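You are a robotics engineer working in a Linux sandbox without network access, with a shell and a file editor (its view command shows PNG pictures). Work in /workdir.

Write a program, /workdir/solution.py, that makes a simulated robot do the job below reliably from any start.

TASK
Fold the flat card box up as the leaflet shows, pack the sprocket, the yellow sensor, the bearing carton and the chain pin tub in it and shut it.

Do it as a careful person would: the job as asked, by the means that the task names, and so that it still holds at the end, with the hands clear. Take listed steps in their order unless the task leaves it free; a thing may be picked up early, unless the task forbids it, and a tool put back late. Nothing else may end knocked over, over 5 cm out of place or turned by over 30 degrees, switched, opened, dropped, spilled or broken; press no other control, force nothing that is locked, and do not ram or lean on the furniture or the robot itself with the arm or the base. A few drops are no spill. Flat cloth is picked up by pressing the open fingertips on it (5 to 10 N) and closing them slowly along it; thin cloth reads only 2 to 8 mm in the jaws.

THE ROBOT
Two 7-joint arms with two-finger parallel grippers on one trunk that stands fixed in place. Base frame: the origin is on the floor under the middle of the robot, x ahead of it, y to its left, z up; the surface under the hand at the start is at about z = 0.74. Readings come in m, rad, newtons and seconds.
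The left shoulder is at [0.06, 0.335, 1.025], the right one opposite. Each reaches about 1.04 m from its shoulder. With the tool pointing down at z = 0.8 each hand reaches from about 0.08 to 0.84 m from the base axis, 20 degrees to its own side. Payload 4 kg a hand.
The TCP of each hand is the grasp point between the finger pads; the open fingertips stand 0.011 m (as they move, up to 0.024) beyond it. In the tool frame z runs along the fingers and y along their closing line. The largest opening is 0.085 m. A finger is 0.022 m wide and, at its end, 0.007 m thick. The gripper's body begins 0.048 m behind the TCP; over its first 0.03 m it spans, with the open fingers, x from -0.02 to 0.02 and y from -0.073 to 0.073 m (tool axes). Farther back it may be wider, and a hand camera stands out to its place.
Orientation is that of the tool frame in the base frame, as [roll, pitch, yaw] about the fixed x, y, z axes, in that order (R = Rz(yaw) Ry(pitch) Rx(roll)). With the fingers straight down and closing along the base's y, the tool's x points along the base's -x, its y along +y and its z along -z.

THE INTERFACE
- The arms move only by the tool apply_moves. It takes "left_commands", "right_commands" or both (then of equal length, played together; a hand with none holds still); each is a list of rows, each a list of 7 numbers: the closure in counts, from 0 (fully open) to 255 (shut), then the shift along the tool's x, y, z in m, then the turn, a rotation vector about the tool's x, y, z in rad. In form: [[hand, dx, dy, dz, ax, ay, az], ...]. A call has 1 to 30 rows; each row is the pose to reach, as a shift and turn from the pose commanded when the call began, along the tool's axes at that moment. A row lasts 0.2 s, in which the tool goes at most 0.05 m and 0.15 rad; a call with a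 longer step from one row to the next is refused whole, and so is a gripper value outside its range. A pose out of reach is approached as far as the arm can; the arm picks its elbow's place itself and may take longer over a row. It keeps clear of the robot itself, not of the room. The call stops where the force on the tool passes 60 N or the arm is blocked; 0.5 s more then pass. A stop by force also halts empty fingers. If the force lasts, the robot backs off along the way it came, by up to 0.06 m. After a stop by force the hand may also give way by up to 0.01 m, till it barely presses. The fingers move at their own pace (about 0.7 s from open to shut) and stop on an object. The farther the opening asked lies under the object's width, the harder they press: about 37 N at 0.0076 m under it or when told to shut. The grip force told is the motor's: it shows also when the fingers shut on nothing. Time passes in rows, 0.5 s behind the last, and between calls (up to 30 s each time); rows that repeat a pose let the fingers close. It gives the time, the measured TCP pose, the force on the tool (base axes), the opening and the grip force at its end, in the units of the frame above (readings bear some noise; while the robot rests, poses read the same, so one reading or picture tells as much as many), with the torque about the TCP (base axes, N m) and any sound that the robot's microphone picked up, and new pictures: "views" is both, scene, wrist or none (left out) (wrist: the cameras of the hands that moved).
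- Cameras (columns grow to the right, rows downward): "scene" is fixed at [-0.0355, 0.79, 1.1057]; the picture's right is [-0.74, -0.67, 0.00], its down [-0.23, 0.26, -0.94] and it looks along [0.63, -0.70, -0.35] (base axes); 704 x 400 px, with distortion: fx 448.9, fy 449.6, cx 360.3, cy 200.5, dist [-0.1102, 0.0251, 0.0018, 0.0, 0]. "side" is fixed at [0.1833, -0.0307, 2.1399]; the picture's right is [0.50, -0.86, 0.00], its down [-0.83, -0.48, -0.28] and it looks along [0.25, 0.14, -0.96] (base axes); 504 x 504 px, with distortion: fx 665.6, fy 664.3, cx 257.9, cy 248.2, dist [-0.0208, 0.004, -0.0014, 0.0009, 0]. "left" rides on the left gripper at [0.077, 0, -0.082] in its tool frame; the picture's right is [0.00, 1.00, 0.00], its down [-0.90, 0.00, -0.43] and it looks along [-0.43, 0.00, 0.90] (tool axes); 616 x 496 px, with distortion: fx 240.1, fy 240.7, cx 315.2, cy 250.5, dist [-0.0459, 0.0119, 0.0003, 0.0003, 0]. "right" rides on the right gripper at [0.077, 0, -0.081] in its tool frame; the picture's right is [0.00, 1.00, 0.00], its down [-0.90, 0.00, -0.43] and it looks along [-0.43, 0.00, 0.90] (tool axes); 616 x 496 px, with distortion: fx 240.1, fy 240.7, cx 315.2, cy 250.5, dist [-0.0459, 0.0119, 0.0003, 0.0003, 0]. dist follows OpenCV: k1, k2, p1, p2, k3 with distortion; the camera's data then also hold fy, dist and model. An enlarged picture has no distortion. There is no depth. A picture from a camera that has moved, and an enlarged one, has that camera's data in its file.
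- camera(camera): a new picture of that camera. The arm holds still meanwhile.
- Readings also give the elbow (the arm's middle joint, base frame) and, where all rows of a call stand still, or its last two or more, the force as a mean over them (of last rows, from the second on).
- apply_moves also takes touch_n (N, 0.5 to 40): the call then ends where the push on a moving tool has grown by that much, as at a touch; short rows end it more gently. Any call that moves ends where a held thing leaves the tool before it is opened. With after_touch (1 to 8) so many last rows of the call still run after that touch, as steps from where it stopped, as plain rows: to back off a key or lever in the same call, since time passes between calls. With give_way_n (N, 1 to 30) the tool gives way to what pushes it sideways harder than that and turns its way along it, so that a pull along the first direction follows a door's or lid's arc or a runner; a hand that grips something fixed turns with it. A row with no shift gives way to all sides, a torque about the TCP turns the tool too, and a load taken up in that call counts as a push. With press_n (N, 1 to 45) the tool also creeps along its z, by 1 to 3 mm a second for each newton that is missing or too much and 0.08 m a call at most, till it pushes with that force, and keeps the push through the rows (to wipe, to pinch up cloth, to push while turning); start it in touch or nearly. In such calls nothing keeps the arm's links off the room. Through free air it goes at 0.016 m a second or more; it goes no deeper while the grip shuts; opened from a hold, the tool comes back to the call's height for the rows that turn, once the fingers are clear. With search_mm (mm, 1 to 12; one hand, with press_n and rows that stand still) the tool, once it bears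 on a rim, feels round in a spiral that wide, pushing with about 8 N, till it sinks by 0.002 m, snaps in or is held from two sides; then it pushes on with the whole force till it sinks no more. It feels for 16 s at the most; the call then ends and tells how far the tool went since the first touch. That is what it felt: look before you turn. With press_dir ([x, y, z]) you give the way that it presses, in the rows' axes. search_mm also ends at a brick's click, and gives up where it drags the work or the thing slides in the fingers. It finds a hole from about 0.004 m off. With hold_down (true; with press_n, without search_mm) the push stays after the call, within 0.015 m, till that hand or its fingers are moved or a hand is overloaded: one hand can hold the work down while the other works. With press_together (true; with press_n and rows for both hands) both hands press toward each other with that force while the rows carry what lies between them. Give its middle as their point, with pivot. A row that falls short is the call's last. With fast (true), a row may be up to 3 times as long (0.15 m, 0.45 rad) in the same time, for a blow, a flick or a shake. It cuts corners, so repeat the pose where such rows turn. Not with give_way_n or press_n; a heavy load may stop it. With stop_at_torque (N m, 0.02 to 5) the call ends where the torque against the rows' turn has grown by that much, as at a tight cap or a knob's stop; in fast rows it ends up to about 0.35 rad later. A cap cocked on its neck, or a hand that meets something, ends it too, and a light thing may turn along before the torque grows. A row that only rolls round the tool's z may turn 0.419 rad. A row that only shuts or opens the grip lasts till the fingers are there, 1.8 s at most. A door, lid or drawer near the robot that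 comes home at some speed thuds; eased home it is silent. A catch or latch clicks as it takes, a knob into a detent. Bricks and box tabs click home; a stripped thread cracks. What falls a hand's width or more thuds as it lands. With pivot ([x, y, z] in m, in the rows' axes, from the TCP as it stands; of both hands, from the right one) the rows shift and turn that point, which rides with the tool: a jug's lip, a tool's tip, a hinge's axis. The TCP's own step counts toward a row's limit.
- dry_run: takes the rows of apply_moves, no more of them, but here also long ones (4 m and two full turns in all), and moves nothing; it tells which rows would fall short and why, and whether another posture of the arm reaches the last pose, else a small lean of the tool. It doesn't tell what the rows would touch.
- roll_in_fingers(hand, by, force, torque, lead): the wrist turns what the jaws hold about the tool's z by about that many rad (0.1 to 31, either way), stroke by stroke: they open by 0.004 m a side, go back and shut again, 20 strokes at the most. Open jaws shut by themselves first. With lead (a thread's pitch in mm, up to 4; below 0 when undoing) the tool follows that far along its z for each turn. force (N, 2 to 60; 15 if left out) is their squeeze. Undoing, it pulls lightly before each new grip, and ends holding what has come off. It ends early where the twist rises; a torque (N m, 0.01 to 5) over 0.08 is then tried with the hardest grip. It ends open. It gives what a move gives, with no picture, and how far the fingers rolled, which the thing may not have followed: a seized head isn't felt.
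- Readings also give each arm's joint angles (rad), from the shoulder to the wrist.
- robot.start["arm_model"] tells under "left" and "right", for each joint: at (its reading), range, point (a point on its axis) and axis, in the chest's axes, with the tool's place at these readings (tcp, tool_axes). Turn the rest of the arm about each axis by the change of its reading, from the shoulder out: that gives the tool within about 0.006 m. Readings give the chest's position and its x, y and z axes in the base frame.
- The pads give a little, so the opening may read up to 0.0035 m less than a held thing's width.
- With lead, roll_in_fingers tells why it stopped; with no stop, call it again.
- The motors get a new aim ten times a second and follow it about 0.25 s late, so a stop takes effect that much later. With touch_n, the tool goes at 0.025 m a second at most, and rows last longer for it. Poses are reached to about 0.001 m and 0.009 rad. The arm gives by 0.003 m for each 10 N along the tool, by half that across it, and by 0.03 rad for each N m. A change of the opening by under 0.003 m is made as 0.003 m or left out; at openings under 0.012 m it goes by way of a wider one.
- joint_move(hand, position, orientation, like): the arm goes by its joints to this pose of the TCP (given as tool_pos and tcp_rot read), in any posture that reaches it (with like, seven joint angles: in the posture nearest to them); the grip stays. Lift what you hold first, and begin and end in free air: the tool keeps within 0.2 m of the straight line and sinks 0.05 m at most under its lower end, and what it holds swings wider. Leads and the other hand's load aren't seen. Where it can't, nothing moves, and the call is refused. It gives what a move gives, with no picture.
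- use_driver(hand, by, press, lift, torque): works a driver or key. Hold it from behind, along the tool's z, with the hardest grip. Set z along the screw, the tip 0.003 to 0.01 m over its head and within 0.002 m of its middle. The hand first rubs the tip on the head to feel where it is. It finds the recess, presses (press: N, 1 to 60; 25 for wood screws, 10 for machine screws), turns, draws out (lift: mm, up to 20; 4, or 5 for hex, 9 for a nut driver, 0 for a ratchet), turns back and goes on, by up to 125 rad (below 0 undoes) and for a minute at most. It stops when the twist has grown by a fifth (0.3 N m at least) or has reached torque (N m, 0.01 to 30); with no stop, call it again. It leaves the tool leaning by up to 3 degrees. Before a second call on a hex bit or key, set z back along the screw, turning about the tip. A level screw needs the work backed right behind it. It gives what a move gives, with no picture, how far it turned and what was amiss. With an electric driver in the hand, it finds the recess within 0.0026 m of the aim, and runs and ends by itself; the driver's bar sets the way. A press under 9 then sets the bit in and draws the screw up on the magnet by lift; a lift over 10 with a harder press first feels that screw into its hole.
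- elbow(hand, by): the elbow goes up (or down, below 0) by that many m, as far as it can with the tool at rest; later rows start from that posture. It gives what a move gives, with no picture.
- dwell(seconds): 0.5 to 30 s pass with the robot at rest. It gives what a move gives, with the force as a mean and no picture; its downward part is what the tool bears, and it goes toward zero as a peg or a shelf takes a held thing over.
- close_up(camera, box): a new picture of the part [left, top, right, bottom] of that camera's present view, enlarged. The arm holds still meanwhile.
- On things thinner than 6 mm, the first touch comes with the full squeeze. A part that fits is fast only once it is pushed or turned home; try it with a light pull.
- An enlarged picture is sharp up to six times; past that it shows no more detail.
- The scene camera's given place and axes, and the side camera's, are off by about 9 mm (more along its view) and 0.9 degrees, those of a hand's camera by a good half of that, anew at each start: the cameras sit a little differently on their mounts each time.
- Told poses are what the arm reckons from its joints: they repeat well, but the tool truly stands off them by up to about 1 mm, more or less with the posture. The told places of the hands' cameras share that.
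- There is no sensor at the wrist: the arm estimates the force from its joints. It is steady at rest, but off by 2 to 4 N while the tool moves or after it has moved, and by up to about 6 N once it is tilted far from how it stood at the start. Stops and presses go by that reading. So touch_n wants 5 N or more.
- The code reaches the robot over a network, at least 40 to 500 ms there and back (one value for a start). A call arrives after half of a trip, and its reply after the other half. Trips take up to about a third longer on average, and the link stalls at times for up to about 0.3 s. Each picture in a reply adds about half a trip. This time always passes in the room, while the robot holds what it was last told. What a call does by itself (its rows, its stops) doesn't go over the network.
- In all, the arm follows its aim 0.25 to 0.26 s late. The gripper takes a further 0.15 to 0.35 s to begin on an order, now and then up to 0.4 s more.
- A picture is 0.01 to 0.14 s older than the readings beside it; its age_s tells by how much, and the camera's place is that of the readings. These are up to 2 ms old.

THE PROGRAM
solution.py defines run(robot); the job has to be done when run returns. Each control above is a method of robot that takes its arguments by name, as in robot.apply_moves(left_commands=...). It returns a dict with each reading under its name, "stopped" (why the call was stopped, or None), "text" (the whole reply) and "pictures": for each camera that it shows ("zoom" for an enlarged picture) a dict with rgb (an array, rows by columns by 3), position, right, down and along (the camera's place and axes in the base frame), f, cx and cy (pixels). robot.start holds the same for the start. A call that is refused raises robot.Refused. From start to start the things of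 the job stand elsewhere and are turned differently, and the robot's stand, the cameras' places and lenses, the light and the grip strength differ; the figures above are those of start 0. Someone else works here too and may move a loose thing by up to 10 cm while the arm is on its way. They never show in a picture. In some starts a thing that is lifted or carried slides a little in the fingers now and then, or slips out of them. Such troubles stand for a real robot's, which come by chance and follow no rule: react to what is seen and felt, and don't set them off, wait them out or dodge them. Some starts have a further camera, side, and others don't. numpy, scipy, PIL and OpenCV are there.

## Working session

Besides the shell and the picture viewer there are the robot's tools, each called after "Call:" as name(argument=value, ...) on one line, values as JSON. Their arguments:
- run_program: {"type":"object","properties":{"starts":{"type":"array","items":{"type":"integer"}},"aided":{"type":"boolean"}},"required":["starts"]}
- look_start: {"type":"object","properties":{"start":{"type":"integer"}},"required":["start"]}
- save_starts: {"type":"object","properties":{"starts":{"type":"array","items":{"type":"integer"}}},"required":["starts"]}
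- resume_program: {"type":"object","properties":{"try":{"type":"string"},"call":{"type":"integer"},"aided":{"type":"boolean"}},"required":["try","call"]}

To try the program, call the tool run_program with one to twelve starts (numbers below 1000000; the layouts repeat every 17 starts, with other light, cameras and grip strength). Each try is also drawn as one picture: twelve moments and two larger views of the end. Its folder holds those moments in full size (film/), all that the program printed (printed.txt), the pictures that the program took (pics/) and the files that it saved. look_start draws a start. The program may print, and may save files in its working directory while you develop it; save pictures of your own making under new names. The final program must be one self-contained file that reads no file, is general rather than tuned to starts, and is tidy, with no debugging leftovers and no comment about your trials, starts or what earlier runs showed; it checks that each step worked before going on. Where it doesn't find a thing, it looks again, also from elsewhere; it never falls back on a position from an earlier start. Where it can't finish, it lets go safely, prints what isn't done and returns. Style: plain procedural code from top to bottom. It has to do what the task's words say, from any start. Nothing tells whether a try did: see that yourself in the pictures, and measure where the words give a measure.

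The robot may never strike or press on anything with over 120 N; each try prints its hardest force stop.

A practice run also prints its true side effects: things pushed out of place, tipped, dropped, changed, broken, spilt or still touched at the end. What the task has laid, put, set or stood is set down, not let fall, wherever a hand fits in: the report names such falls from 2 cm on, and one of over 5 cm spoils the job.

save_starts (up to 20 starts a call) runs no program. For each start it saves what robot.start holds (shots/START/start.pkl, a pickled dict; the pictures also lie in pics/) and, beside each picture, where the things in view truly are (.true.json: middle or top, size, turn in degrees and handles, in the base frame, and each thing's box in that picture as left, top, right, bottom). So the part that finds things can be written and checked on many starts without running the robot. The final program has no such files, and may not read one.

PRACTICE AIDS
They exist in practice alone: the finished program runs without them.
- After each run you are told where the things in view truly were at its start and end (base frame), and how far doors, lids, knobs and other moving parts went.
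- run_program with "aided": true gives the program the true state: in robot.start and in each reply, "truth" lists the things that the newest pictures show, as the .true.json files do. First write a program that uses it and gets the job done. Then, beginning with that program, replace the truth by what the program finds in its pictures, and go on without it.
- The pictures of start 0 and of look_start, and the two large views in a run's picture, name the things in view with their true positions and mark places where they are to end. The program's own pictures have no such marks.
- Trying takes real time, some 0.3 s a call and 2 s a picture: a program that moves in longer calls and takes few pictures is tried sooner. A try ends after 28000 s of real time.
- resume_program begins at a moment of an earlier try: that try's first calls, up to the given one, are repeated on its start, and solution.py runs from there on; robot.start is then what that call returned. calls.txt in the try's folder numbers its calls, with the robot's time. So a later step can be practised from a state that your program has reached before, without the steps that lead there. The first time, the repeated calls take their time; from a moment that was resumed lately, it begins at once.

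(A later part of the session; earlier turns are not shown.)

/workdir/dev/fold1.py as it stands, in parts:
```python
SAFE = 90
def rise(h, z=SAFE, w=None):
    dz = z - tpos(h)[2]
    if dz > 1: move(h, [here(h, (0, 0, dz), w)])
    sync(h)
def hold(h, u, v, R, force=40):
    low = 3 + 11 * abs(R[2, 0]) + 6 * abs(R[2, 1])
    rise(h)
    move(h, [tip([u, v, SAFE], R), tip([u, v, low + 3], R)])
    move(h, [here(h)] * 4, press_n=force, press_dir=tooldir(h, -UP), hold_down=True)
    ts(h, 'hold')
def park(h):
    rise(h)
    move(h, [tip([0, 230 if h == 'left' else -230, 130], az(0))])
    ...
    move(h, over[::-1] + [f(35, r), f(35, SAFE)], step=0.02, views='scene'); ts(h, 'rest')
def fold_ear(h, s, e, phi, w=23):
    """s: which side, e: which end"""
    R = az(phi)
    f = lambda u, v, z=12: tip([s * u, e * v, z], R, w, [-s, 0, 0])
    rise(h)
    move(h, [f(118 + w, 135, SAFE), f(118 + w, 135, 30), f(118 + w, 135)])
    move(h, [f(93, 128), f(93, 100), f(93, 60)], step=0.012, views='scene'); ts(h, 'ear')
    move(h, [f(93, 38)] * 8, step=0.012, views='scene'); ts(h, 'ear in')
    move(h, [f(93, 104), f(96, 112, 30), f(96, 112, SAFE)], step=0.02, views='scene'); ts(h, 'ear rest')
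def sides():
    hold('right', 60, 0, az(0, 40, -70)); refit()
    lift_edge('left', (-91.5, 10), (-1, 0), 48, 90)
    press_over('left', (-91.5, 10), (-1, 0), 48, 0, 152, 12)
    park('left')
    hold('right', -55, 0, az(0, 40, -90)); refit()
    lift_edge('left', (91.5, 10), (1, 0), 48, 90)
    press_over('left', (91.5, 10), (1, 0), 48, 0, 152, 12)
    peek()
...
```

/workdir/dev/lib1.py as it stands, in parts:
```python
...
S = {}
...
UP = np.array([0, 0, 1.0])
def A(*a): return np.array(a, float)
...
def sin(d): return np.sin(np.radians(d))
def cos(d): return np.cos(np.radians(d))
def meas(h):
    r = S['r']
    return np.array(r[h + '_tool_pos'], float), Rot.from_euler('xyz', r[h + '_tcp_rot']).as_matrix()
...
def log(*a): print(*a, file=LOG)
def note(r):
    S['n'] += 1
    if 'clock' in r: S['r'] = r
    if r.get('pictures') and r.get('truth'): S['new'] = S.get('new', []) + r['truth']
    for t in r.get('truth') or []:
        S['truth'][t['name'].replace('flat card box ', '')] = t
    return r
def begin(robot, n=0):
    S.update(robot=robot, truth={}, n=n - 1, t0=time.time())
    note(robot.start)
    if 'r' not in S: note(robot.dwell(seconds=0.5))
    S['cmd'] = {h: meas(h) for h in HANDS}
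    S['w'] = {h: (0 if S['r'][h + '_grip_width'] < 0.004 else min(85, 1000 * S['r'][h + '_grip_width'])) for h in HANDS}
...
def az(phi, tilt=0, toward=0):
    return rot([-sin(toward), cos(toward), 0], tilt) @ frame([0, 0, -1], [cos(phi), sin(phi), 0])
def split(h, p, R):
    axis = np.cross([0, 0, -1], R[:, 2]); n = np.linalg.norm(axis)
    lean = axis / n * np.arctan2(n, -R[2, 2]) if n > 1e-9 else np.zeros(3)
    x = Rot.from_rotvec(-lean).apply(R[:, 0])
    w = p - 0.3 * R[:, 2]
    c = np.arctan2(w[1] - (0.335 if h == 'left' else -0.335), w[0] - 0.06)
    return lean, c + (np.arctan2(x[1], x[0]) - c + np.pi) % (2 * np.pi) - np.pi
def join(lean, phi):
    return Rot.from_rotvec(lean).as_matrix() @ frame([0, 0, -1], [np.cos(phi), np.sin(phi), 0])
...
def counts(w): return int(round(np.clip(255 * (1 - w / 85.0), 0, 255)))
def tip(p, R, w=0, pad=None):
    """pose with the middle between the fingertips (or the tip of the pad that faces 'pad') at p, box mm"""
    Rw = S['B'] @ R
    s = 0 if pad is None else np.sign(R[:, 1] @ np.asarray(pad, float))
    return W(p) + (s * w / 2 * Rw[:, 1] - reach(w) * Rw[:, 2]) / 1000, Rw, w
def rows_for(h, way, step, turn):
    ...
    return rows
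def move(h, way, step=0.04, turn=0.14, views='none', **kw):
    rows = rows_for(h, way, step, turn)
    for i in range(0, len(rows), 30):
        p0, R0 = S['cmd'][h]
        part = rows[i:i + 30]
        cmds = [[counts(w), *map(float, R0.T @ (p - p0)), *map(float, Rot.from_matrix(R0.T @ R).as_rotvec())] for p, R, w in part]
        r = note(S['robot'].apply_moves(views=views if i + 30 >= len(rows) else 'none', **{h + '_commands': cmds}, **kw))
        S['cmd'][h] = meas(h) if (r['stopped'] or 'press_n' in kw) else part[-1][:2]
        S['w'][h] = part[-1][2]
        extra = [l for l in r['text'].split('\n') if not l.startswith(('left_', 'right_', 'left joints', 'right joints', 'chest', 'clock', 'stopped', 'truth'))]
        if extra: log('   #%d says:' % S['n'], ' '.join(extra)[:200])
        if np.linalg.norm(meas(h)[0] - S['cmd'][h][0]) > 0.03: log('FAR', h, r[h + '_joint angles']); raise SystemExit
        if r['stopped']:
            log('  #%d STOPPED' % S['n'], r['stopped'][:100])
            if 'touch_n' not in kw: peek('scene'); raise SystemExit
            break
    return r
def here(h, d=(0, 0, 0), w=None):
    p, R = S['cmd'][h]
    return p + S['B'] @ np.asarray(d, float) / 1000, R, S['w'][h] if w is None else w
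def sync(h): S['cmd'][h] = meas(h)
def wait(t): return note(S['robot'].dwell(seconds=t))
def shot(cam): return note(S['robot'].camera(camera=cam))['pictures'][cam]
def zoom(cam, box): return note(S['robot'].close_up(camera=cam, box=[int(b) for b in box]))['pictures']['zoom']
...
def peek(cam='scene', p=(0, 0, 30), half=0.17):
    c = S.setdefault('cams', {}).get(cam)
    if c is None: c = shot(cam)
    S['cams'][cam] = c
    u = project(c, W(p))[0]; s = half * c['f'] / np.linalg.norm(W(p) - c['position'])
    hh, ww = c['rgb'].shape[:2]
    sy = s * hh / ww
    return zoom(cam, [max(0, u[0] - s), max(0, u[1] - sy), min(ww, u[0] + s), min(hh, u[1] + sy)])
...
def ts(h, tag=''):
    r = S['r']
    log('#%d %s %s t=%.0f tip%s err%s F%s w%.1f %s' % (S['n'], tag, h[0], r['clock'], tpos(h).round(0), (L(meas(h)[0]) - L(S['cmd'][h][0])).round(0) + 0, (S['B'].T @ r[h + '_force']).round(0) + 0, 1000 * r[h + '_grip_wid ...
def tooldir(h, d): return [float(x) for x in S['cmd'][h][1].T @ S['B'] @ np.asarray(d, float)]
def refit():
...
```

```bash
cd /workdir && ./lg
```

```text
runs/017_start4 13:42:51
#7 hold r t=24 tip[60 1 6] err[0 0 0] F[-6 -7 27] w0.0 |[-0 -0 1] y-9 t0
#10 edge l t=29 tip[-96 10 2] err[-3 0 0] F[-4 -1 3] w85.1 |[0 -0 1] y-8 t0
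#11 lifted l t=34 tip[-78 12 30] err[0 0 0] F[-13 3 4] w85.6 LS=37.5 |[8 3 1] y-8 t0
#12 let go l t=36 tip[-94 10 71] err[0 0 0] F[1 0 1] w85.1 LS=13.5 |[8 3 1] y-8 t0
#15 over l t=43 tip[-75 11 24] err[-6 1 4] F[-10 1 13] w0.0 LBE=-12.4 LFE=-12.4 LS=141.8 |[-0 1 1] y-8 t0
#16 held l t=56 tip[-73 10 22] err[-4 0 2] F[-7 0 8] w0.0 
#17 rest l t=59 tip[-127 11 91] err[0 1 1] F[2 1 1] w0.0 LBE=-13.0 LFE=-13.1 LS=87.1 |[1 1 1] y-8 t0
#21 hold r t=66 tip[-55 2 4] err[0 0 0] F[-5 -9 32] w0.0 
#24 edge l t=71 tip[97 10 3] err[4 0 1] F[9 0 0] w85.1 |[0 -0 1] y-9 t0
#25 lifted l t=76 tip[80 11 36] err[0 0 0] F[11 2 4] w85.6 RS=47.0 |[0 1 1] y-9 t0
#26 let go l t=77 tip[100 10 72] err[0 0 0] F[0 1 0] w85.1 RS=18.7 |[0 1 1] y-9 t0
#29 over l t=84 tip[76 10 27] err[7 0 6] F[10 1 8] w0.0 RBE=-6.0 RFE=-6.0 RS=138.4 |[0 1 1] y-9 t0
#30 held l t=97 tip[74 11 25] err[5 1 5] F[8 1 6] w0.0 
#31 rest l t=100 tip[127 10 89] err[0 0 -1] F[1 0 1] w0.0 RBE=-4.4 RFE=-4.4 RS=84.4 |[0 1 1] y-9 t0
#37 hold r t=107 tip[-0 -114 3] err[0 0 0] F[-4 -8 28] w0.0 |[0 1 1] y-9 t0
#40 ear l t=114 tip[-90 71 11] err[-8 11 -1] F[-11 24 6] w25.5 LBE=126.4 LS=92.6 |[-4 -15 2] y-1 t0
#41 ear in l t=117 tip[-85 43 12] err[-3 5 0] F[-2 11 3] w24.9 BW=-1.5 FW=1.2 |[-9 -26 3] y6 t1
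#42 ear rest l t=119 tip[-84 113 90] err[1 1 0] F[1 1 1] w23.1 LBE=70.5 LS=87.3 |[-10 -24 2] y6 t0
#44 ear l t=125 tip[82 78 13] err[1 18 1] F[4 22 3] w24.9 BW=-1.2 FW=1.0 RS=112.6 |[-3 -30 3] y1 t1
#45 ear in l t=128 tip[83 38 13] err[2 0 1] F[4 0 3] w25.5 RBE=-3.1 RS=135.3 |[3 -35 1] y-5 t0
#46 ear rest l t=130 tip[84 113 89] err[-1 1 -1] F[1 1 0] w23.5 RS=84.4 |[2 -34 2] y-4 t0
#52 hold l t=140 tip[0 115 3] err[0 0 0] F[-4 3 29] w0.0 |[2 -34 2] y-4 t0
#55 ear r t=148 tip[-88 -74 11] err[-6 -14 -1] F[-9 -26 10] w25.3 LFE=100.9 LS=91.0 |[-2 16 1] y-9 t0
#56 ear in r t=150 tip[-90 -52 11] err[-8 -14 -1] F[-12 -25 12] w25.3 LFE=104.1 |[-0 33 1] y-12 t0
 #57 STOPPED stopped in row 4 (right hand): the held thing left the tool; the commanded pose is now the measured 
000_left 000_right 000_scene 000_side 001_scene 011_scene 015_scene 016_scene 017_scene 019_scene 022_scene 028_scene 032_scene 033_scene 034_scene 036_scene 039_scene 040_scene 041_zoom 047_scene 049_scene 050_scene 051_scene 053_scene 054_scene 055_scene 056_zoom 063_scene 065_scene 066_scene 067_scene 068_zoom 
```

```bash
cd /workdir && python3 - <<'EOF'
import re
s=open('dev/lib1.py').read()
old=s[s.index("def move(h"):s.index("def here(")]
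new='''def move(h, way, step=0.04, turn=0.14, views='none', **kw):
    rows = rows_for(h, way, step, turn)
    while rows:
        p0, R0 = S['cmd'][h]
        part, rows = rows[:30], rows[30:]
        cmds = [[counts(w), *map(float, R0.T @ (p - p0)), *map(float, Rot.from_matrix(R0.T @ R).as_rotvec())] for p, R, w in part]
        r = note(S['robot'].apply_moves(views='none' if rows else views, **{h + '_commands': cmds}, **kw))
        S['cmd'][h] = meas(h) if (r['stopped'] or 'press_n' in kw) else part[-1][:2]
        S['w'][h] = part[-1][2]
        extra = [l for l in r['text'].split('\\n') if not l.startswith(('left_', 'right_', 'left joints', 'right joints', 'chest', 'clock', 'stopped', 'truth'))]
        if extra: log('   #%d says:' % S['n'], ' '.join(extra)[:200])
        if np.linalg.norm(meas(h)[0] - S['cmd'][h][0]) > 0.03: log('FAR', h, r[h + '_joint angles']); raise SystemExit
        if r['stopped']:
            log('  #%d STOPPED' % S['n'], r['stopped'][:100])
            if 'held thing' in r['stopped']:
                k = int(r['stopped'].split('row ')[1].split()[0])
                rows = rows_for(h, part[k - 1:] + rows, step * 1.1, turn * 1.05)
                continue
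            if 'touch_n' not in kw: peek('scene'); raise SystemExit
            break
    return r
'''
open('dev/lib1.py','w').write(s.replace(old,new))
s=open('dev/fold1.py').read()
old=s[s.index("def fold_ear"):s.index("def sides")]
new='''def fold_ear(h, s, e, phi, w=27):
    """s: which side, e: which end"""
    R = az(phi)
    f = lambda u, v, z=16: tip([s * u, e * v, z], R, w, [-s, 0, 0])
    rise(h)
    move(h, [f(118 + w, 135, SAFE), f(118 + w, 135, 30), f(118 + w, 135)])
    move(h, [f(97.5, 128), f(97.5, 100)], step=0.012, views='scene'); ts(h, 'ear')
    move(h, [f(97.5, 70)], step=0.012, views='scene'); ts(h, 'ear')
    move(h, [f(97.5, 38)] * 8, step=0.012, views='scene'); ts(h, 'ear in')
    move(h, [f(97.5, 104), f(98, 112, 30), f(98, 112, SAFE)], step=0.02, views='scene'); ts(h, 'ear rest')
'''
open('dev/fold1.py','w').write(s.replace(old,new))
EOF
cat > dev/r1.py <<'EOF'
def run(robot):
    begin(robot, 36); refit()
    for s in (-1, 1): fold_ear('left', s, 1, 90)
    peek()
    park('right'); park('left')
    hold('left', 0, 115, az(0, 30, 90), 40); refit()
    for s in (-1, 1): fold_ear('right', s, -1, 90)
    peek()
EOF
./mk lib1 fold1 r1; sed -n 33,39p runs/017_start4/calls.txt
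```

```text
ok
33 100.5 s close_up
34 102.6 s apply_moves
35 103.9 s apply_moves
36 105.9 s apply_moves
37 107.4 s apply_moves
38 107.5 s camera
39 111.2 s apply_moves
```

Call:
resume_program(try="017_start4", call=36, aided=true)

```text
start 4: the program ran to its end; ended at 165 s after 30 calls; force stops 0; side effects: spares box back is still touched; picture: runs/018_start4/film.png
truly, at the start (base frame, m): flat card box middle [0.468, 0.154, 0.741], turned -9.0 degrees; sprocket middle [0.304, -0.171, 0.752], turned 46.0 degrees; flat card box inside top [0.468, 0.156, 0.743], turned -9.0 degrees; yellow sensor middle [0.442, -0.372, 0.75], turned -66.0 degrees; bearing carton middle [0.439, -0.1, 0.75], turned -109.0 degrees; chain pin tub middle [0.403, -0.204, 0.753], turned 39.0 degrees; flat card box right side middle [0.583, 0.137, 0.741], turned to 0.0 degrees (shut 90.0, open 0.0); flat card box right front ear middle [0.565, 0.021, 0.741], turned to -0.0 degrees (shut 90.0, open 0.0); flat card box front wall middle [0.451, 0.04, 0.741], turned to -0.0 degrees (shut 90.0, open 0.0); leaflet middle [0.767, 0.11, 0.873], turned -92.0 degrees; flat card box wall top middle [0.447, 0.013, 0.741], turned to -0.0 degrees (shut 90.0, open 0.0); flat card box right back ear middle [0.599, 0.251, 0.741], turned to 0.0 degrees (shut 90.0, open 0.0); flat card box back wall middle [0.485, 0.269, 0.741], turned to -0.0 degrees (shut 90.0, open 0.0); flat card box inner wall middle [0.443, -0.014, 0.741], turned to 0.0 degrees (shut 90.0, open 0.0); flat card box left side middle [0.354, 0.172, 0.741], turned to 0.0 degrees (shut 90.0, open 0.0); flat card box left front ear middle [0.336, 0.055, 0.741], turned to -0.0 degrees (shut 90.0, open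 0.0)
truly, at the end (base frame, m): flat card box middle [0.504, 0.138, 0.741], turned -14.0 degrees; sprocket middle [0.304, -0.171, 0.752], turned 46.0 degrees; flat card box inside top [0.504, 0.14, 0.743], turned -14.0 degrees; yellow sensor middle [0.442, -0.372, 0.75], turned -66.0 degrees; bearing carton middle [0.439, -0.1, 0.75], turned -109.0 degrees; chain pin tub middle [0.403, -0.204, 0.753], turned 39.0 degrees; flat card box back wall middle [0.532, 0.251, 0.741], turned to -0.1 degrees (shut 90.0, open 0.0); flat card box left back ear middle [0.436, 0.273, 0.765], turned to -9.8 degrees (shut 90.0, open 0.0); flat card box right front ear middle [0.545, 0.036, 0.769], turned to 87.2 degrees (shut 90.0, open 0.0); flat card box lid middle [0.559, 0.358, 0.742], turned to 0.8 degrees (shut 90.0, open 0.0); flat card box left lid wing middle [0.457, 0.386, 0.743], turned to 0.1 degrees (shut 90.0, open 0.0); flat card box front wall middle [0.476, 0.026, 0.742], turned to 0.0 degrees (shut 90.0, open 0.0); flat card box right side middle [0.595, 0.115, 0.766], turned to 83.8 degrees (shut 90.0, open 0.0); flat card box right back ear middle [0.625, 0.227, 0.765], turned to -4.4 degrees (shut 90.0, open 0.0); flat card box wall top middle [0.469, -0.001, 0.742], turned to -0.0 degrees (shut 90.0, open 0.0); flat card box left side middle [0.413, 0.161, 0.766], turned to 84.5 degrees (shut 90.0, open 0.0)
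truly, parts that move: flat card box right side turns from 90 (shut) to 0 (open) degrees: 0 at the start, 0 to 141.9 on the way, 83.8 at the end; flat card box right front ear turns from 90 (shut) to 0 (open) degrees: -0 at the start, -16.4 to 159 on the way, 87.2 at the end; flat card box front wall turns from 90 (shut) to 0 (open) degrees: -0 at the start, -0 to 0.1 on the way, 0 at the end; flat card box wall top turns from 90 (shut) to 0 (open) degrees: -0 at the start, -0 to -0 on the way, -0 at the end; flat card box right back ear turns from 90 (shut) to 0 (open) degrees: 0 at the start, -16.3 to 0.1 on the way, -4.4 at the end; flat card box back wall turns from 90 (shut) to 0 (open) degrees: -0 at the start, -0.1 to 0.1 on the way, -0.1 at the end; flat card box inner wall turns from 90 (shut) to 0 (open) degrees: 0 at the start, 0 to 0 on the way, -0 at the end; flat card box left side turns from 90 (shut) to 0 (open) degrees: 0 at the start, 0 to 146.4 on the way, 84.5 at the end
```

```bash
cd /workdir && ./lg
```

```text
runs/018_start4 13:46:22
#39 ear l t=113 tip[-84 100 17] err[-1 0 1] F[1 1 1] w26.8 LBE=-9.7 LFE=-13.0 LS=87.2 RFE=-4.4 RS=84.2 |[31 -12 1] y-15 t0
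#40 ear l t=114 tip[-84 70 17] err[0 0 1] F[0 1 2] w26.8 |[32 -12 1] y-14 t0
#41 ear in l t=117 tip[-84 39 16] err[-1 1 0] F[0 0 1] w26.8 |[34 -14 2] y-14 t0
#42 ear rest l t=119 tip[-85 112 91] err[-1 0 1] F[1 1 1] w26.8 |[34 -14 1] y-14 t0
#44 ear l t=124 tip[84 100 16] err[0 0 0] F[1 1 1] w26.8 RBE=-4.4 |[34 -14 1] y-14 t0
#45 ear l t=125 tip[84 70 15] err[0 0 -1] F[1 0 1] w26.8 |[34 -14 1] y-14 t0
#46 ear in l t=128 tip[84 37 15] err[0 -1 -1] F[1 1 1] w26.8 |[34 -14 1] y-14 t0
#47 ear rest l t=130 tip[84 112 89] err[0 0 -1] F[1 0 1] w26.8 |[34 -14 1] y-14 t0
#54 hold l t=140 tip[1 115 3] err[0 0 0] F[-6 3 36] w0.0 |[34 -14 1] y-14 t0
#57 ear r t=146 tip[-84 -99 17] err[0 1 1] F[0 -1 0] w27.3 LFE=92.4 LS=86.5 |[1 -0 1] y-14 t0
#58 ear r t=148 tip[-84 -69 17] err[0 1 1] F[0 -1 0] w27.3 LFE=144.5 LS=84.8 |[1 -0 1] y-14 t0
#59 ear in r t=151 tip[-84 -38 16] err[0 0 0] F[-1 -1 0] w27.3 LFE=158.9 LS=84.2 |[1 -0 1] y-14 t0
#60 ear rest r t=154 tip[-84 -111 89] err[0 1 -1] F[1 -1 0] w26.8 LFE=87.3 |[1 -0 1] y-14 t0
#62 ear r t=158 tip[85 -100 16] err[1 0 0] F[0 -2 0] w27.3 RFE=90.6 RS=85.2 |[1 -0 1] y-14 t0
#63 ear r t=160 tip[84 -70 17] err[0 0 1] F[0 -2 0] w27.3 RFE=144.0 RS=84.1 |[1 -0 1] y-14 t0
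#64 ear in r t=162 tip[84 -38 16] err[0 0 0] F[-1 -1 0] w27.3 RFE=159.0 |[1 -0 1] y-14 t0
#65 ear rest r t=165 tip[85 -112 91] err[1 0 1] F[-1 0 -2] w26.8 RFE=87.2 |[1 -0 1] y-14 t0
051_scene 053_scene 054_scene 055_scene 056_scene 058_scene 059_scene 060_scene 061_scene 062_scene 063_zoom 070_scene 072_scene 073_scene 074_scene 075_scene 077_scene 078_scene 079_scene 080_scene 081_zoom 
```

```bash
cd /workdir && cat > dev/fold2.py <<'EOF'
def drift(h):
    """the box goes with the finger that holds it"""
    p = meas(h)[0]
    d = p - S['anchor']; d[2] = 0
    S['O'] = S['O'] + d; S['anchor'] = p
def lift2(h, hinge, out, width, phi, upto=39, w=42, tilt=8):
    hinge, out = A(*hinge, 0), A(*out, 0)
    R = az(phi, tilt, np.degrees(np.arctan2(out[1], out[0])))
    f = lambda r, z: tip(hinge + out * r + UP * z, R, w, -out)
    rise(h)
    move(h, [f(width + 7, SAFE), f(width + 7, 5)])
    move(h, [f(width + 7, -1), f(width + 2, 0), f(width - 4.5, 0)], step=0.004); ts(h, 'edge')
    way = [here(h)] * 6 + [here(h, -out * width * (1 - cos(a)) + UP * width * sin(a)) for a in np.arange(3, upto + 1, 3)]
    move(h, way, press_n=15, press_dir=tooldir(h, -out), views='scene'); ts(h, 'lifted')
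    return f
def front():
    hold('left', 0, 55, az(0, 22, 90)); refit()
    h = 'right'
    f = lift2(h, (0, -141), (0, -1), 50.5, 0, 51)
    peek('scene', (0, -100, 30))
    wait(2)
    move(h, [here(h, (0, -40, 0))], views='scene'); sync(h); ts(h, 'let go')
    refit()
    g = lambda y, z: f(-y - 49.5, z)
    move(h, [g(-112, 10), g(-112, 2)])
    move(h, [g(-100, 2), g(-92, 15), g(-80, 28), g(-60, 42)], step=0.012, views='scene'); ts(h, 'front')
    move(h, [g(-35, 50), g(-15, 52)], step=0.012, views='scene'); ts(h, 'front')
    move(h, [g(-2, 40)], step=0.012, views='scene'); ts(h, 'front')
    peek('scene', (0, -100, 30))
    wait(5)
    move(h, [g(-60, 40), g(-95, 50)], step=0.02, views='scene'); ts(h, 'front rest')
    peek('scene', (0, -100, 30))
def roll():
    h = 'right'
    refit()
    b = lambda y, z, w=42, t=15: tip([0, y - 91.5, z], az(0, t, -90), w, [0, -1, 0])
    m = lambda w, t, z=14: tip([0, -88, z], az(0, t, -90), w)
    move(h, [b(-110, 60), b(-105, 60)])
    move(h, [b(-60, 66), b(-30, 78), b(-8, 84), b(8, 82)], step=0.012, views='scene'); ts(h, 'roll')
    move(h, [b(22, 72), b(31, 57)], step=0.012, views='scene'); ts(h, 'roll')
    peek('scene', (0, -90, 30))
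    move(h, [b(35, 44), b(34, 35)], step=0.008, views='scene'); ts(h, 'roll')
    peek('scene', (0, -90, 30))
    move(h, [b(32, 27, 35, 10)] * 4, step=0.008, views='scene'); ts(h, 'roll')
    move(h, [b(22, 21, 25, 5)] * 4, step=0.008, views='scene'); ts(h, 'roll')
    move(h, [m(14, 0)] * 4, step=0.008, views='scene'); ts(h, 'roll')
    move(h, [m(0, 0)] * 6, step=0.008, views='scene'); ts(h, 'shut')
    peek('scene', (0, -90, 30))
    move(h, [m(30, 0)] * 4, step=0.008, views='scene'); ts(h, 'open')
    move(h, [m(30, 0, 90)], views='scene'); ts(h, 'up')
    peek('scene', (0, -90, 30))
EOF
cat > dev/r1.py <<'EOF'
def run(robot):
    begin(robot, 37); refit()
    for s in (-1, 1): fold_ear('left', s, 1, 90)
    park('right'); park('left')
    hold('left', 0, 115, az(0, 30, 90), 40); refit()
    for s in (-1, 1): fold_ear('right', s, -1, 90)
    park('right')
    front(); roll()
EOF
./mk lib1 fold1 fold2 r1
```

```text
ok
```

Call:
resume_program(try="017_start4", call=37, aided=true)

```text
start 4: the program ran to its end; ended at 221 s after 64 calls; force stops 0; side effects: spares box is still touched; picture: runs/019_start4/film.png
truly, at the start (base frame, m): flat card box middle [0.468, 0.154, 0.741], turned -9.0 degrees; sprocket middle [0.304, -0.171, 0.752], turned 46.0 degrees; flat card box inside top [0.468, 0.156, 0.743], turned -9.0 degrees; yellow sensor middle [0.442, -0.372, 0.75], turned -66.0 degrees; bearing carton middle [0.439, -0.1, 0.75], turned -109.0 degrees; chain pin tub middle [0.403, -0.204, 0.753], turned 39.0 degrees; flat card box right side middle [0.583, 0.137, 0.741], turned to 0.0 degrees (shut 90.0, open 0.0); flat card box right front ear middle [0.565, 0.021, 0.741], turned to -0.0 degrees (shut 90.0, open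 0.0); flat card box front wall middle [0.451, 0.04, 0.741], turned to -0.0 degrees (shut 90.0, open 0.0); leaflet middle [0.767, 0.11, 0.873], turned -92.0 degrees; flat card box wall top middle [0.447, 0.013, 0.741], turned to -0.0 degrees (shut 90.0, open 0.0); flat card box right back ear middle [0.599, 0.251, 0.741], turned to 0.0 degrees (shut 90.0, open 0.0); flat card box back wall middle [0.485, 0.269, 0.741], turned to -0.0 degrees (shut 90.0, open 0.0); flat card box inner wall middle [0.443, -0.014, 0.741], turned to 0.0 degrees (shut 90.0, open 0.0); flat card box left side middle [0.354, 0.172, 0.741], turned to 0.0 degrees (shut 90.0, open 0.0); flat card box left front ear middle [0.336, 0.055, 0.741], turned to -0.0 degrees (shut 90.0, open 0.0)
truly, at the end (base frame, m): flat card box middle [0.474, 0.157, 0.741], turned -9.0 degrees; sprocket middle [0.304, -0.171, 0.752], turned 46.0 degrees; flat card box inside top [0.475, 0.159, 0.743], turned -9.0 degrees; yellow sensor middle [0.442, -0.372, 0.75], turned -66.0 degrees; bearing carton middle [0.439, -0.1, 0.75], turned -109.0 degrees; chain pin tub middle [0.403, -0.204, 0.753], turned 39.0 degrees; flat card box back wall middle [0.492, 0.272, 0.742], turned to 0.4 degrees (shut 90.0, open 0.0); flat card box left back ear middle [0.423, 0.257, 0.767], turned to 86.3 degrees (shut 90.0, open 0.0); flat card box right back ear middle [0.554, 0.236, 0.768], turned to 86.3 degrees (shut 90.0, open 0.0); flat card box inner wall middle [0.45, 0.007, 0.776], turned to 1.2 degrees (shut 90.0, open 0.0); flat card box right front ear middle [0.524, 0.059, 0.768], turned to 87.0 degrees (shut 90.0, open 0.0); flat card box left front ear middle [0.397, 0.079, 0.767], turned to 87.0 degrees (shut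 90.0, open 0.0); flat card box front wall middle [0.456, 0.043, 0.745], turned to 8.3 degrees (shut 90.0, open 0.0); flat card box left side middle [0.383, 0.172, 0.766], turned to 87.0 degrees (shut 90.0, open 0.0); flat card box wall top middle [0.452, 0.018, 0.752], turned to 55.3 degrees (shut 90.0, open 0.0); flat card box right side middle [0.567, 0.143, 0.766], turned to 84.8 degrees (shut 90.0, open 0.0)
truly, parts that move: flat card box right side turns from 90 (shut) to 0 (open) degrees: 0 at the start, 0 to 86.9 on the way, 84.8 at the end; flat card box right front ear turns from 90 (shut) to 0 (open) degrees: -0 at the start, -4.4 to 143.5 on the way, 87 at the end; flat card box front wall turns from 90 (shut) to 0 (open) degrees: -0 at the start, -0.1 to 26.3 on the way, 8.3 at the end; flat card box wall top turns from 90 (shut) to 0 (open) degrees: -0 at the start, -0 to 114.4 on the way, 55.3 at the end; flat card box right back ear turns from 90 (shut) to 0 (open) degrees: 0 at the start, -4.4 to 156.9 on the way, 86.3 at the end; flat card box back wall turns from 90 (shut) to 0 (open) degrees: -0 at the start, -0.3 to 0.4 on the way, 0.4 at the end; flat card box inner wall turns from 90 (shut) to 0 (open) degrees: 0 at the start, 0 to 15.1 on the way, 1.2 at the end; flat card box left side turns from 90 (shut) to 0 (open) degrees: 0 at the start, 0 to 87 on the way, 87 at the end
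```

```bash
cd /workdir && ./lg
```

```text
runs/019_start4 13:50:16
#40 ear l t=114 tip[-84 101 16] err[0 1 0] F[2 2 0] w26.8 LBE=89.3 LFE=-13.0 LS=86.8 RFE=-4.4 RS=84.4 |[0 -0 2] y-9 t0
#41 ear l t=115 tip[-84 71 16] err[0 1 0] F[1 1 1] w27.3 LBE=144.0 LS=86.1 |[0 -0 2] y-9 t0
#42 ear in l t=118 tip[-84 39 16] err[0 1 0] F[2 0 1] w27.3 LBE=157.2 LS=84.1 |[0 -0 2] y-9 t0
#43 ear rest l t=120 tip[-85 113 90] err[0 1 0] F[1 -1 2] w26.8 LBE=86.4 |[0 1 2] y-9 t0
#45 ear l t=125 tip[83 100 16] err[-1 0 0] F[1 3 2] w27.3 RBE=94.0 RS=85.2 |[0 1 1] y-9 t0
#46 ear l t=126 tip[83 69 15] err[0 -1 -1] F[1 1 2] w27.3 RBE=144.8 |[0 1 2] y-9 t0
#47 ear in l t=129 tip[84 38 15] err[0 0 -1] F[0 1 1] w27.3 RBE=156.9 RS=84.4 |[0 1 2] y-9 t0
#48 ear rest l t=131 tip[84 112 90] err[0 0 0] F[0 1 1] w26.8 RBE=86.4 |[0 1 2] y-9 t0
#54 hold l t=142 tip[0 115 3] err[0 0 0] F[-6 2 38] w0.0 
#57 ear r t=149 tip[-83 -100 17] err[1 0 1] F[2 -3 0] w27.3 LFE=91.9 LS=86.9 |[0 -0 1] y-9 t0
#58 ear r t=150 tip[-83 -70 16] err[1 0 0] F[1 -2 0] w27.3 LFE=143.8 LS=85.1 |[0 -0 1] y-9 t0
#59 ear in r t=153 tip[-83 -37 17] err[1 0 1] F[1 -3 0] w27.3 LFE=158.3 |[0 -0 1] y-9 t0
#60 ear rest r t=155 tip[-84 -112 90] err[1 0 0] F[1 -1 -2] w26.8 LFE=87.1 |[0 -0 1] y-9 t0
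#62 ear r t=160 tip[84 -100 16] err[0 0 0] F[0 -2 2] w26.8 RFE=89.8 RS=86.0 |[0 -0 1] y-9 t0
#63 ear r t=161 tip[84 -70 16] err[1 0 0] F[0 -2 -1] w27.3 RFE=143.5 RS=84.4 |[0 -0 1] y-9 t0
#64 ear in r t=164 tip[84 -38 16] err[0 0 0] F[-1 0 0] w27.3 |[0 -0 2] y-9 t0
#65 ear rest r t=166 tip[84 -113 89] err[0 -1 -1] F[-1 0 -1] w26.8 RFE=87.0 |[0 -0 1] y-9 t0
#69 hold l t=174 tip[-0 55 3] err[0 0 0] F[-7 3 38] w0.0 
#72 edge r t=178 tip[-0 -170 3] err[0 -4 0] F[0 -7 3] w43.1 |[-0 0 1] y-9 t0
#73 lifted r t=183 tip[-0 -147 44] err[0 0 0] F[-2 -9 6] w44.0 IW=15.1 WT=41.0 |[1 1 1] y-9 t0
#77 let go r t=188 tip[-1 -182 42] err[0 0 0] F[1 0 -1] w50.8 IW=3.1 WT=19.3 |[1 1 1] y-9 t0
#80 front r t=191 tip[2 -133 45] err[2 -2 0] F[0 -5 1] w43.1 FW=7.9 IW=14.2 WT=51.2 |[0 1 1] y-9 t0
#81 front r t=193 tip[2 -87 55] err[2 -1 0] F[0 -5 0] w42.9 FW=25.4 IW=13.0 WT=94.6 |[0 1 1] y-9 t0
#82 front r t=194 tip[2 -76 46] err[2 -3 4] F[-2 -8 8] w44.0 FW=26.3 IW=11.0 LFE=95.5 LS=87.0 RFE=95.5 RS=86.9 WT=113.8 |[0 1 1] y-9 t0
#85 front rest r t=202 tip[1 -165 52] err[1 0 0] F[0 3 -1] w42.0 FW=8.4 IW=3.8 LFE=87.1 RFE=87.0 RS=84.8 WT=66.1 |[0 1 1] y-9 t0
#89 roll r t=206 tip[1 -103 76] err[1 0 -1] F[0 -1 0] w42.0 IW=1.2 WT=55.3 |[0 1 1] y-9 t0
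#90 roll r t=208 tip[1 -81 51] err[1 -1 -1] F[-1 -1 0] w42.0 |[0 1 1] y-9 t0
#92 roll r t=210 tip[1 -78 29] err[1 0 -1] F[1 -1 2] w42.0 |[0 -0 1] y-9 t0
#94 roll r t=211 tip[2 -77 23] err[2 0 0] F[0 -1 0] w35.2 |[0 -0 1] y-9 t0
#95 roll r t=213 tip[1 -82 19] err[1 0 -1] F[0 0 0] w25.3 |[0 -0 1] y-9 t0
#96 roll r t=215 tip[0 -88 13] err[0 0 -1] F[0 0 0] w14.1 |[0 -0 1] y-9 t0
#97 shut r t=218 tip[0 -88 13] err[0 0 -1] F[1 0 0] w0.0 |[0 -0 1] y-9 t0
#99 open r t=220 tip[1 -88 13] err[1 0 -1] F[1 1 0] w29.9 |[0 -0 1] y-9 t0
#100 up r t=221 tip[1 -88 89] err[1 0 -1] F[0 -1 0] w29.9 |[0 -0 1] y-9 t0
053_scene 055_scene 056_scene 057_scene 058_scene 060_scene 061_scene 062_scene 063_scene 071_scene 073_scene 074_scene 075_scene 076_scene 078_scene 079_scene 080_scene 081_scene 086_scene 089_scene 090_scene 091_zoom 093_scene 094_scene 096_scene 097_scene 098_scene 099_zoom 101_scene 102_zoom 103_scene 105_scene 106_scene 107_zoom 108_scene 109_zoom 110_scene 111_scene 112_scene 113_scene 114_zoom 115_scene 116_scene 117_zoom 
```

```bash
cd /workdir && cat > mos <<'EOF'
#!/usr/bin/env python3
import sys,glob,cv2,numpy as np
d=sorted(glob.glob('/workdir/runs/*'))[-1]
a=sys.argv[1:]
if a and '_start' in a[0]: d='/workdir/runs/'+a.pop(0)
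fs=[glob.glob(f'{d}/pics/{int(n):03d}_*.png')[0] for n in a] if a else sorted(glob.glob(d+'/pics/*zoom.png'))
ims=[]
for f in fs:
    im=cv2.imread(f); k=600/im.shape[1]; im=cv2.resize(im,None,fx=k,fy=k,interpolation=cv2.INTER_AREA)
    cv2.putText(im,f.split('/')[-1][:-4],(4,16),0,0.55,(0,255,255),1); ims.append(im)
H=max(i.shape[0] for i in ims); ims=[cv2.copyMakeBorder(i,0,H-i.shape[0],0,0,0) for i in ims]
c=2 if len(ims)<=6 else 3
while len(ims)%c: ims.append(np.zeros_like(ims[0]))
cv2.imwrite('/workdir/tmp/m.png',np.vstack([np.hstack(ims[i:i+c]) for i in range(0,len(ims),c)]))
EOF
chmod +x mos; ./mos 91 99 102 117
```

```text
(no output)
```

View /workdir/tmp/m.png

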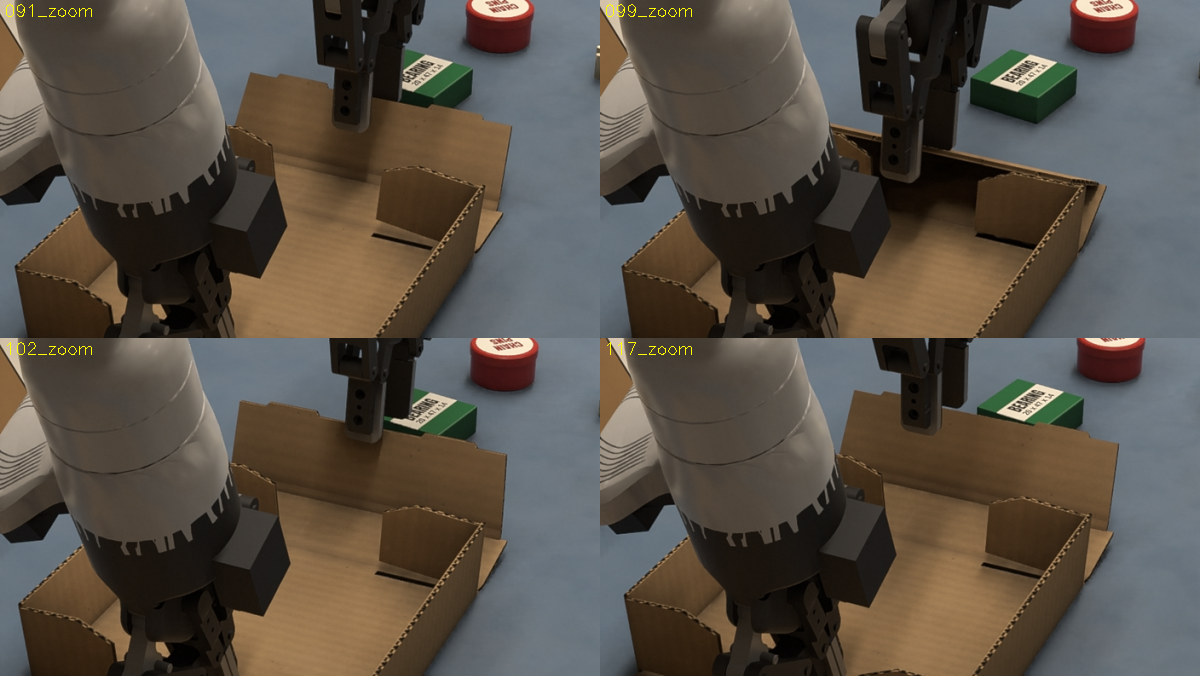

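```bash
cd /workdir && cat > dev/r1.py <<'EOF'
def run(robot):
    begin(robot, 77); refit()
    h = 'right'; S['w'][h] = 42
    g = lambda y, z, t=8: tip([0, y - 91.5, z], az(0, t, -90), 42, [0, 1, 0])
    m = lambda y, z, t, w=0: tip([0, y - 91.5, z], az(0, t, 90), w)
    move(h, [g(-112, 30), g(-112, 6)])
    move(h, [g(-98, 6), g(-88, 18), g(-72, 29, 0)], step=0.012, views='scene'); ts(h, 'front')
    move(h, [m(-51, 27, 0)] * 6, views='scene'); ts(h, 'pinch')
    way = []
    for k in np.linspace(0, 1, 12)[1:]:
        a, lam, tau = 5 + 83 * k, -25 + 40 * k, 20 * k
        way.append(m(-47.8 * cos(a) + 7 * sin(lam) + 15 * sin(tau), 1.5 + 47.8 * sin(a) + 7 * cos(lam) + 15 * cos(tau), tau))
    move(h, way[:5], views='scene'); ts(h, 'carry')
    move(h, way[5:], views='scene'); ts(h, 'carry')
    peek('scene', (0, -100, 30))
    wait(6)
    move(h, [here(h, w=42)] * 4 + [m(-30, 75, 0, 42), m(-35, 115, 0, 42), m(-110, 115, -15, 42)], step=0.025, views='scene'); sync(h); ts(h, 'front rest')
    peek('scene', (0, -100, 30))
    roll()
EOF
sed -i 's/b(22, 72), b(31, 57)/b(22, 71), b(30, 60), b(32, 52)/; s/\[b(-110, 60), b(-105, 60)\]/[b(-95, 100), b(-95, 66)]/' dev/fold2.py
./mk lib1 fold1 fold2 r1
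```

```text
ok
```

Call:
resume_program(try="019_start4", call=77, aided=true)

```text
start 4: the program ran to its end; ended at 230 s after 27 calls; force stops 0; side effects: spares box is still touched; picture: runs/020_start4/film.png
truly, at the start (base frame, m): flat card box middle [0.468, 0.154, 0.741], turned -9.0 degrees; sprocket middle [0.304, -0.171, 0.752], turned 46.0 degrees; flat card box inside top [0.468, 0.156, 0.743], turned -9.0 degrees; yellow sensor middle [0.442, -0.372, 0.75], turned -66.0 degrees; bearing carton middle [0.439, -0.1, 0.75], turned -109.0 degrees; chain pin tub middle [0.403, -0.204, 0.753], turned 39.0 degrees; flat card box right side middle [0.583, 0.137, 0.741], turned to 0.0 degrees (shut 90.0, open 0.0); flat card box right front ear middle [0.565, 0.021, 0.741], turned to -0.0 degrees (shut 90.0, open 0.0); flat card box front wall middle [0.451, 0.04, 0.741], turned to -0.0 degrees (shut 90.0, open 0.0); leaflet middle [0.767, 0.11, 0.873], turned -92.0 degrees; flat card box wall top middle [0.447, 0.013, 0.741], turned to -0.0 degrees (shut 90.0, open 0.0); flat card box right back ear middle [0.599, 0.251, 0.741], turned to 0.0 degrees (shut 90.0, open 0.0); flat card box back wall middle [0.485, 0.269, 0.741], turned to -0.0 degrees (shut 90.0, open 0.0); flat card box inner wall middle [0.443, -0.014, 0.741], turned to 0.0 degrees (shut 90.0, open 0.0); flat card box left side middle [0.354, 0.172, 0.741], turned to 0.0 degrees (shut 90.0, open 0.0); flat card box left front ear middle [0.336, 0.055, 0.741], turned to -0.0 degrees (shut 90.0, open 0.0)
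truly, at the end (base frame, m): flat card box middle [0.474, 0.157, 0.741], turned -9.0 degrees; sprocket middle [0.304, -0.171, 0.752], turned 46.0 degrees; flat card box inside top [0.475, 0.159, 0.743], turned -9.0 degrees; yellow sensor middle [0.442, -0.372, 0.75], turned -66.0 degrees; bearing carton middle [0.439, -0.1, 0.75], turned -109.0 degrees; chain pin tub middle [0.403, -0.204, 0.753], turned 39.0 degrees; flat card box inner wall middle [0.459, 0.058, 0.8], turned to 33.0 degrees (shut 90.0, open 0.0); flat card box back wall middle [0.493, 0.271, 0.742], turned to 0.5 degrees (shut 90.0, open 0.0); flat card box left back ear middle [0.424, 0.256, 0.766], turned to 86.3 degrees (shut 90.0, open 0.0); flat card box right back ear middle [0.555, 0.235, 0.768], turned to 86.3 degrees (shut 90.0, open 0.0); flat card box wall top middle [0.455, 0.038, 0.783], turned to 56.6 degrees (shut 90.0, open 0.0); flat card box front wall middle [0.458, 0.052, 0.761], turned to 51.9 degrees (shut 90.0, open 0.0); flat card box left front ear middle [0.398, 0.078, 0.767], turned to 87.1 degrees (shut 90.0, open 0.0); flat card box right front ear middle [0.524, 0.058, 0.768], turned to 87.0 degrees (shut 90.0, open 0.0); flat card box left side middle [0.383, 0.171, 0.766], turned to 87.6 degrees (shut 90.0, open 0.0); flat card box right side middle [0.567, 0.142, 0.766], turned to 84.8 degrees (shut 90.0, open 0.0)
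truly, parts that move: flat card box right side turns from 90 (shut) to 0 (open) degrees: 0 at the start, 0 to 90.5 on the way, 84.8 at the end; flat card box right front ear turns from 90 (shut) to 0 (open) degrees: -0 at the start, -4.4 to 158.6 on the way, 87 at the end; flat card box front wall turns from 90 (shut) to 0 (open) degrees: -0 at the start, -0.1 to 90.6 on the way, 51.9 at the end; flat card box wall top turns from 90 (shut) to 0 (open) degrees: -0 at the start, -0 to 98.3 on the way, 56.6 at the end; flat card box right back ear turns from 90 (shut) to 0 (open) degrees: 0 at the start, -4.4 to 156.9 on the way, 86.3 at the end; flat card box back wall turns from 90 (shut) to 0 (open) degrees: -0 at the start, -0.3 to 0.5 on the way, 0.5 at the end; flat card box inner wall turns from 90 (shut) to 0 (open) degrees: 0 at the start, 0 to 62.7 on the way, 33 at the end; flat card box left side turns from 90 (shut) to 0 (open) degrees: 0 at the start, 0 to 90.6 on the way, 87.6 at the end
```

```bash
cd /workdir && ./lg; ./mos
```

```text
runs/020_start4 13:54:14
#80 front r t=191 tip[1 -146 30] err[1 -3 1] F[-2 -7 3] w43.6 IW=14.4 LBE=86.3 LFE=87.0 LS=84.7 RBE=86.3 RFE=87.0 RS=84.8 WT=46.3 |[0 1 1] y-9 t0
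#81 pinch r t=194 tip[1 -142 27] err[1 1 0] F[0 0 2] w3.3 FW=3.5 IW=16.2 WT=69.0 |[0 1 1] y-9 t0
#82 carry r t=196 tip[1 -126 55] err[1 -1 0] F[1 -1 -6] w3.3 FW=39.8 IW=9.4 WT=49.2 |[0 -0 1] y-9 t0
#83 carry r t=198 tip[1 -88 71] err[1 -1 1] F[0 -5 -1] w3.3 FW=84.4 LFE=88.8 RFE=88.8 WT=25.8 |[0 -0 1] y-9 t0
#87 front rest r t=209 tip[0 -202 115] err[0 0 0] F[1 0 1] w42.0 FW=47.5 IW=4.7 LFE=87.1 WT=35.3 |[0 -0 1] y-9 t0
#91 roll r t=213 tip[-0 -104 76] err[0 0 -1] F[1 -2 2] w42.0 FW=78.2 IW=5.8 LFE=87.8 RFE=87.8 WT=42.3 |[0 -0 1] y-9 t0
#92 roll r t=215 tip[0 -78 48] err[0 1 1] F[0 -1 4] w42.5 FW=87.4 IW=14.3 LFE=93.9 LS=86.2 RFE=93.9 RS=86.2 WT=75.3 |[0 -0 1] y-9 t0
#94 roll r t=217 tip[-0 -77 32] err[0 1 2] F[-1 0 7] w42.5 FW=90.6 IW=16.9 LS=90.1 RS=90.1 WT=94.6 |[0 -0 1] y-9 t0
 #96 STOPPED stopped in row 4 (right hand): the held thing left the tool; the commanded pose is now the measured 
#97 roll r t=221 tip[0 -75 26] err[0 2 2] F[-2 2 4] w35.2 IW=26.7 LFE=91.5 WT=98.2 |[0 -0 1] y-9 t0
#98 roll r t=222 tip[0 -80 22] err[0 2 2] F[0 3 4] w26.4 IW=46.4 LFE=90.3 |[0 -0 1] y-9 t0
#99 roll r t=224 tip[0 -83 19] err[0 4 5] F[0 6 6] w20.5 FW=88.7 IW=62.0 LFE=89.6 WT=96.9 |[0 -0 1] y-9 t0
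#100 shut r t=226 tip[0 -83 19] err[0 4 5] F[0 5 8] w20.5 IW=62.6 |[0 -0 1] y-9 t0
#102 open r t=228 tip[0 -86 16] err[0 1 2] F[0 3 4] w31.2 IW=60.3 |[0 -0 1] y-9 t0
#103 up r t=229 tip[-0 -89 88] err[0 -1 -2] F[1 0 0] w30.4 FW=51.9 IW=33.0 LFE=87.1 LS=87.6 RFE=87.0 RS=84.9 WT=56.6 |[0 -0 1] y-9 t0
103_scene 104_scene 106_scene 107_scene 108_scene 109_scene 110_scene 111_zoom 113_scene 114_zoom 115_scene 117_scene 118_scene 119_zoom 120_scene 121_zoom 122_scene 123_scene 124_scene 125_scene 126_scene 127_zoom 128_scene 129_scene 130_zoom 
```

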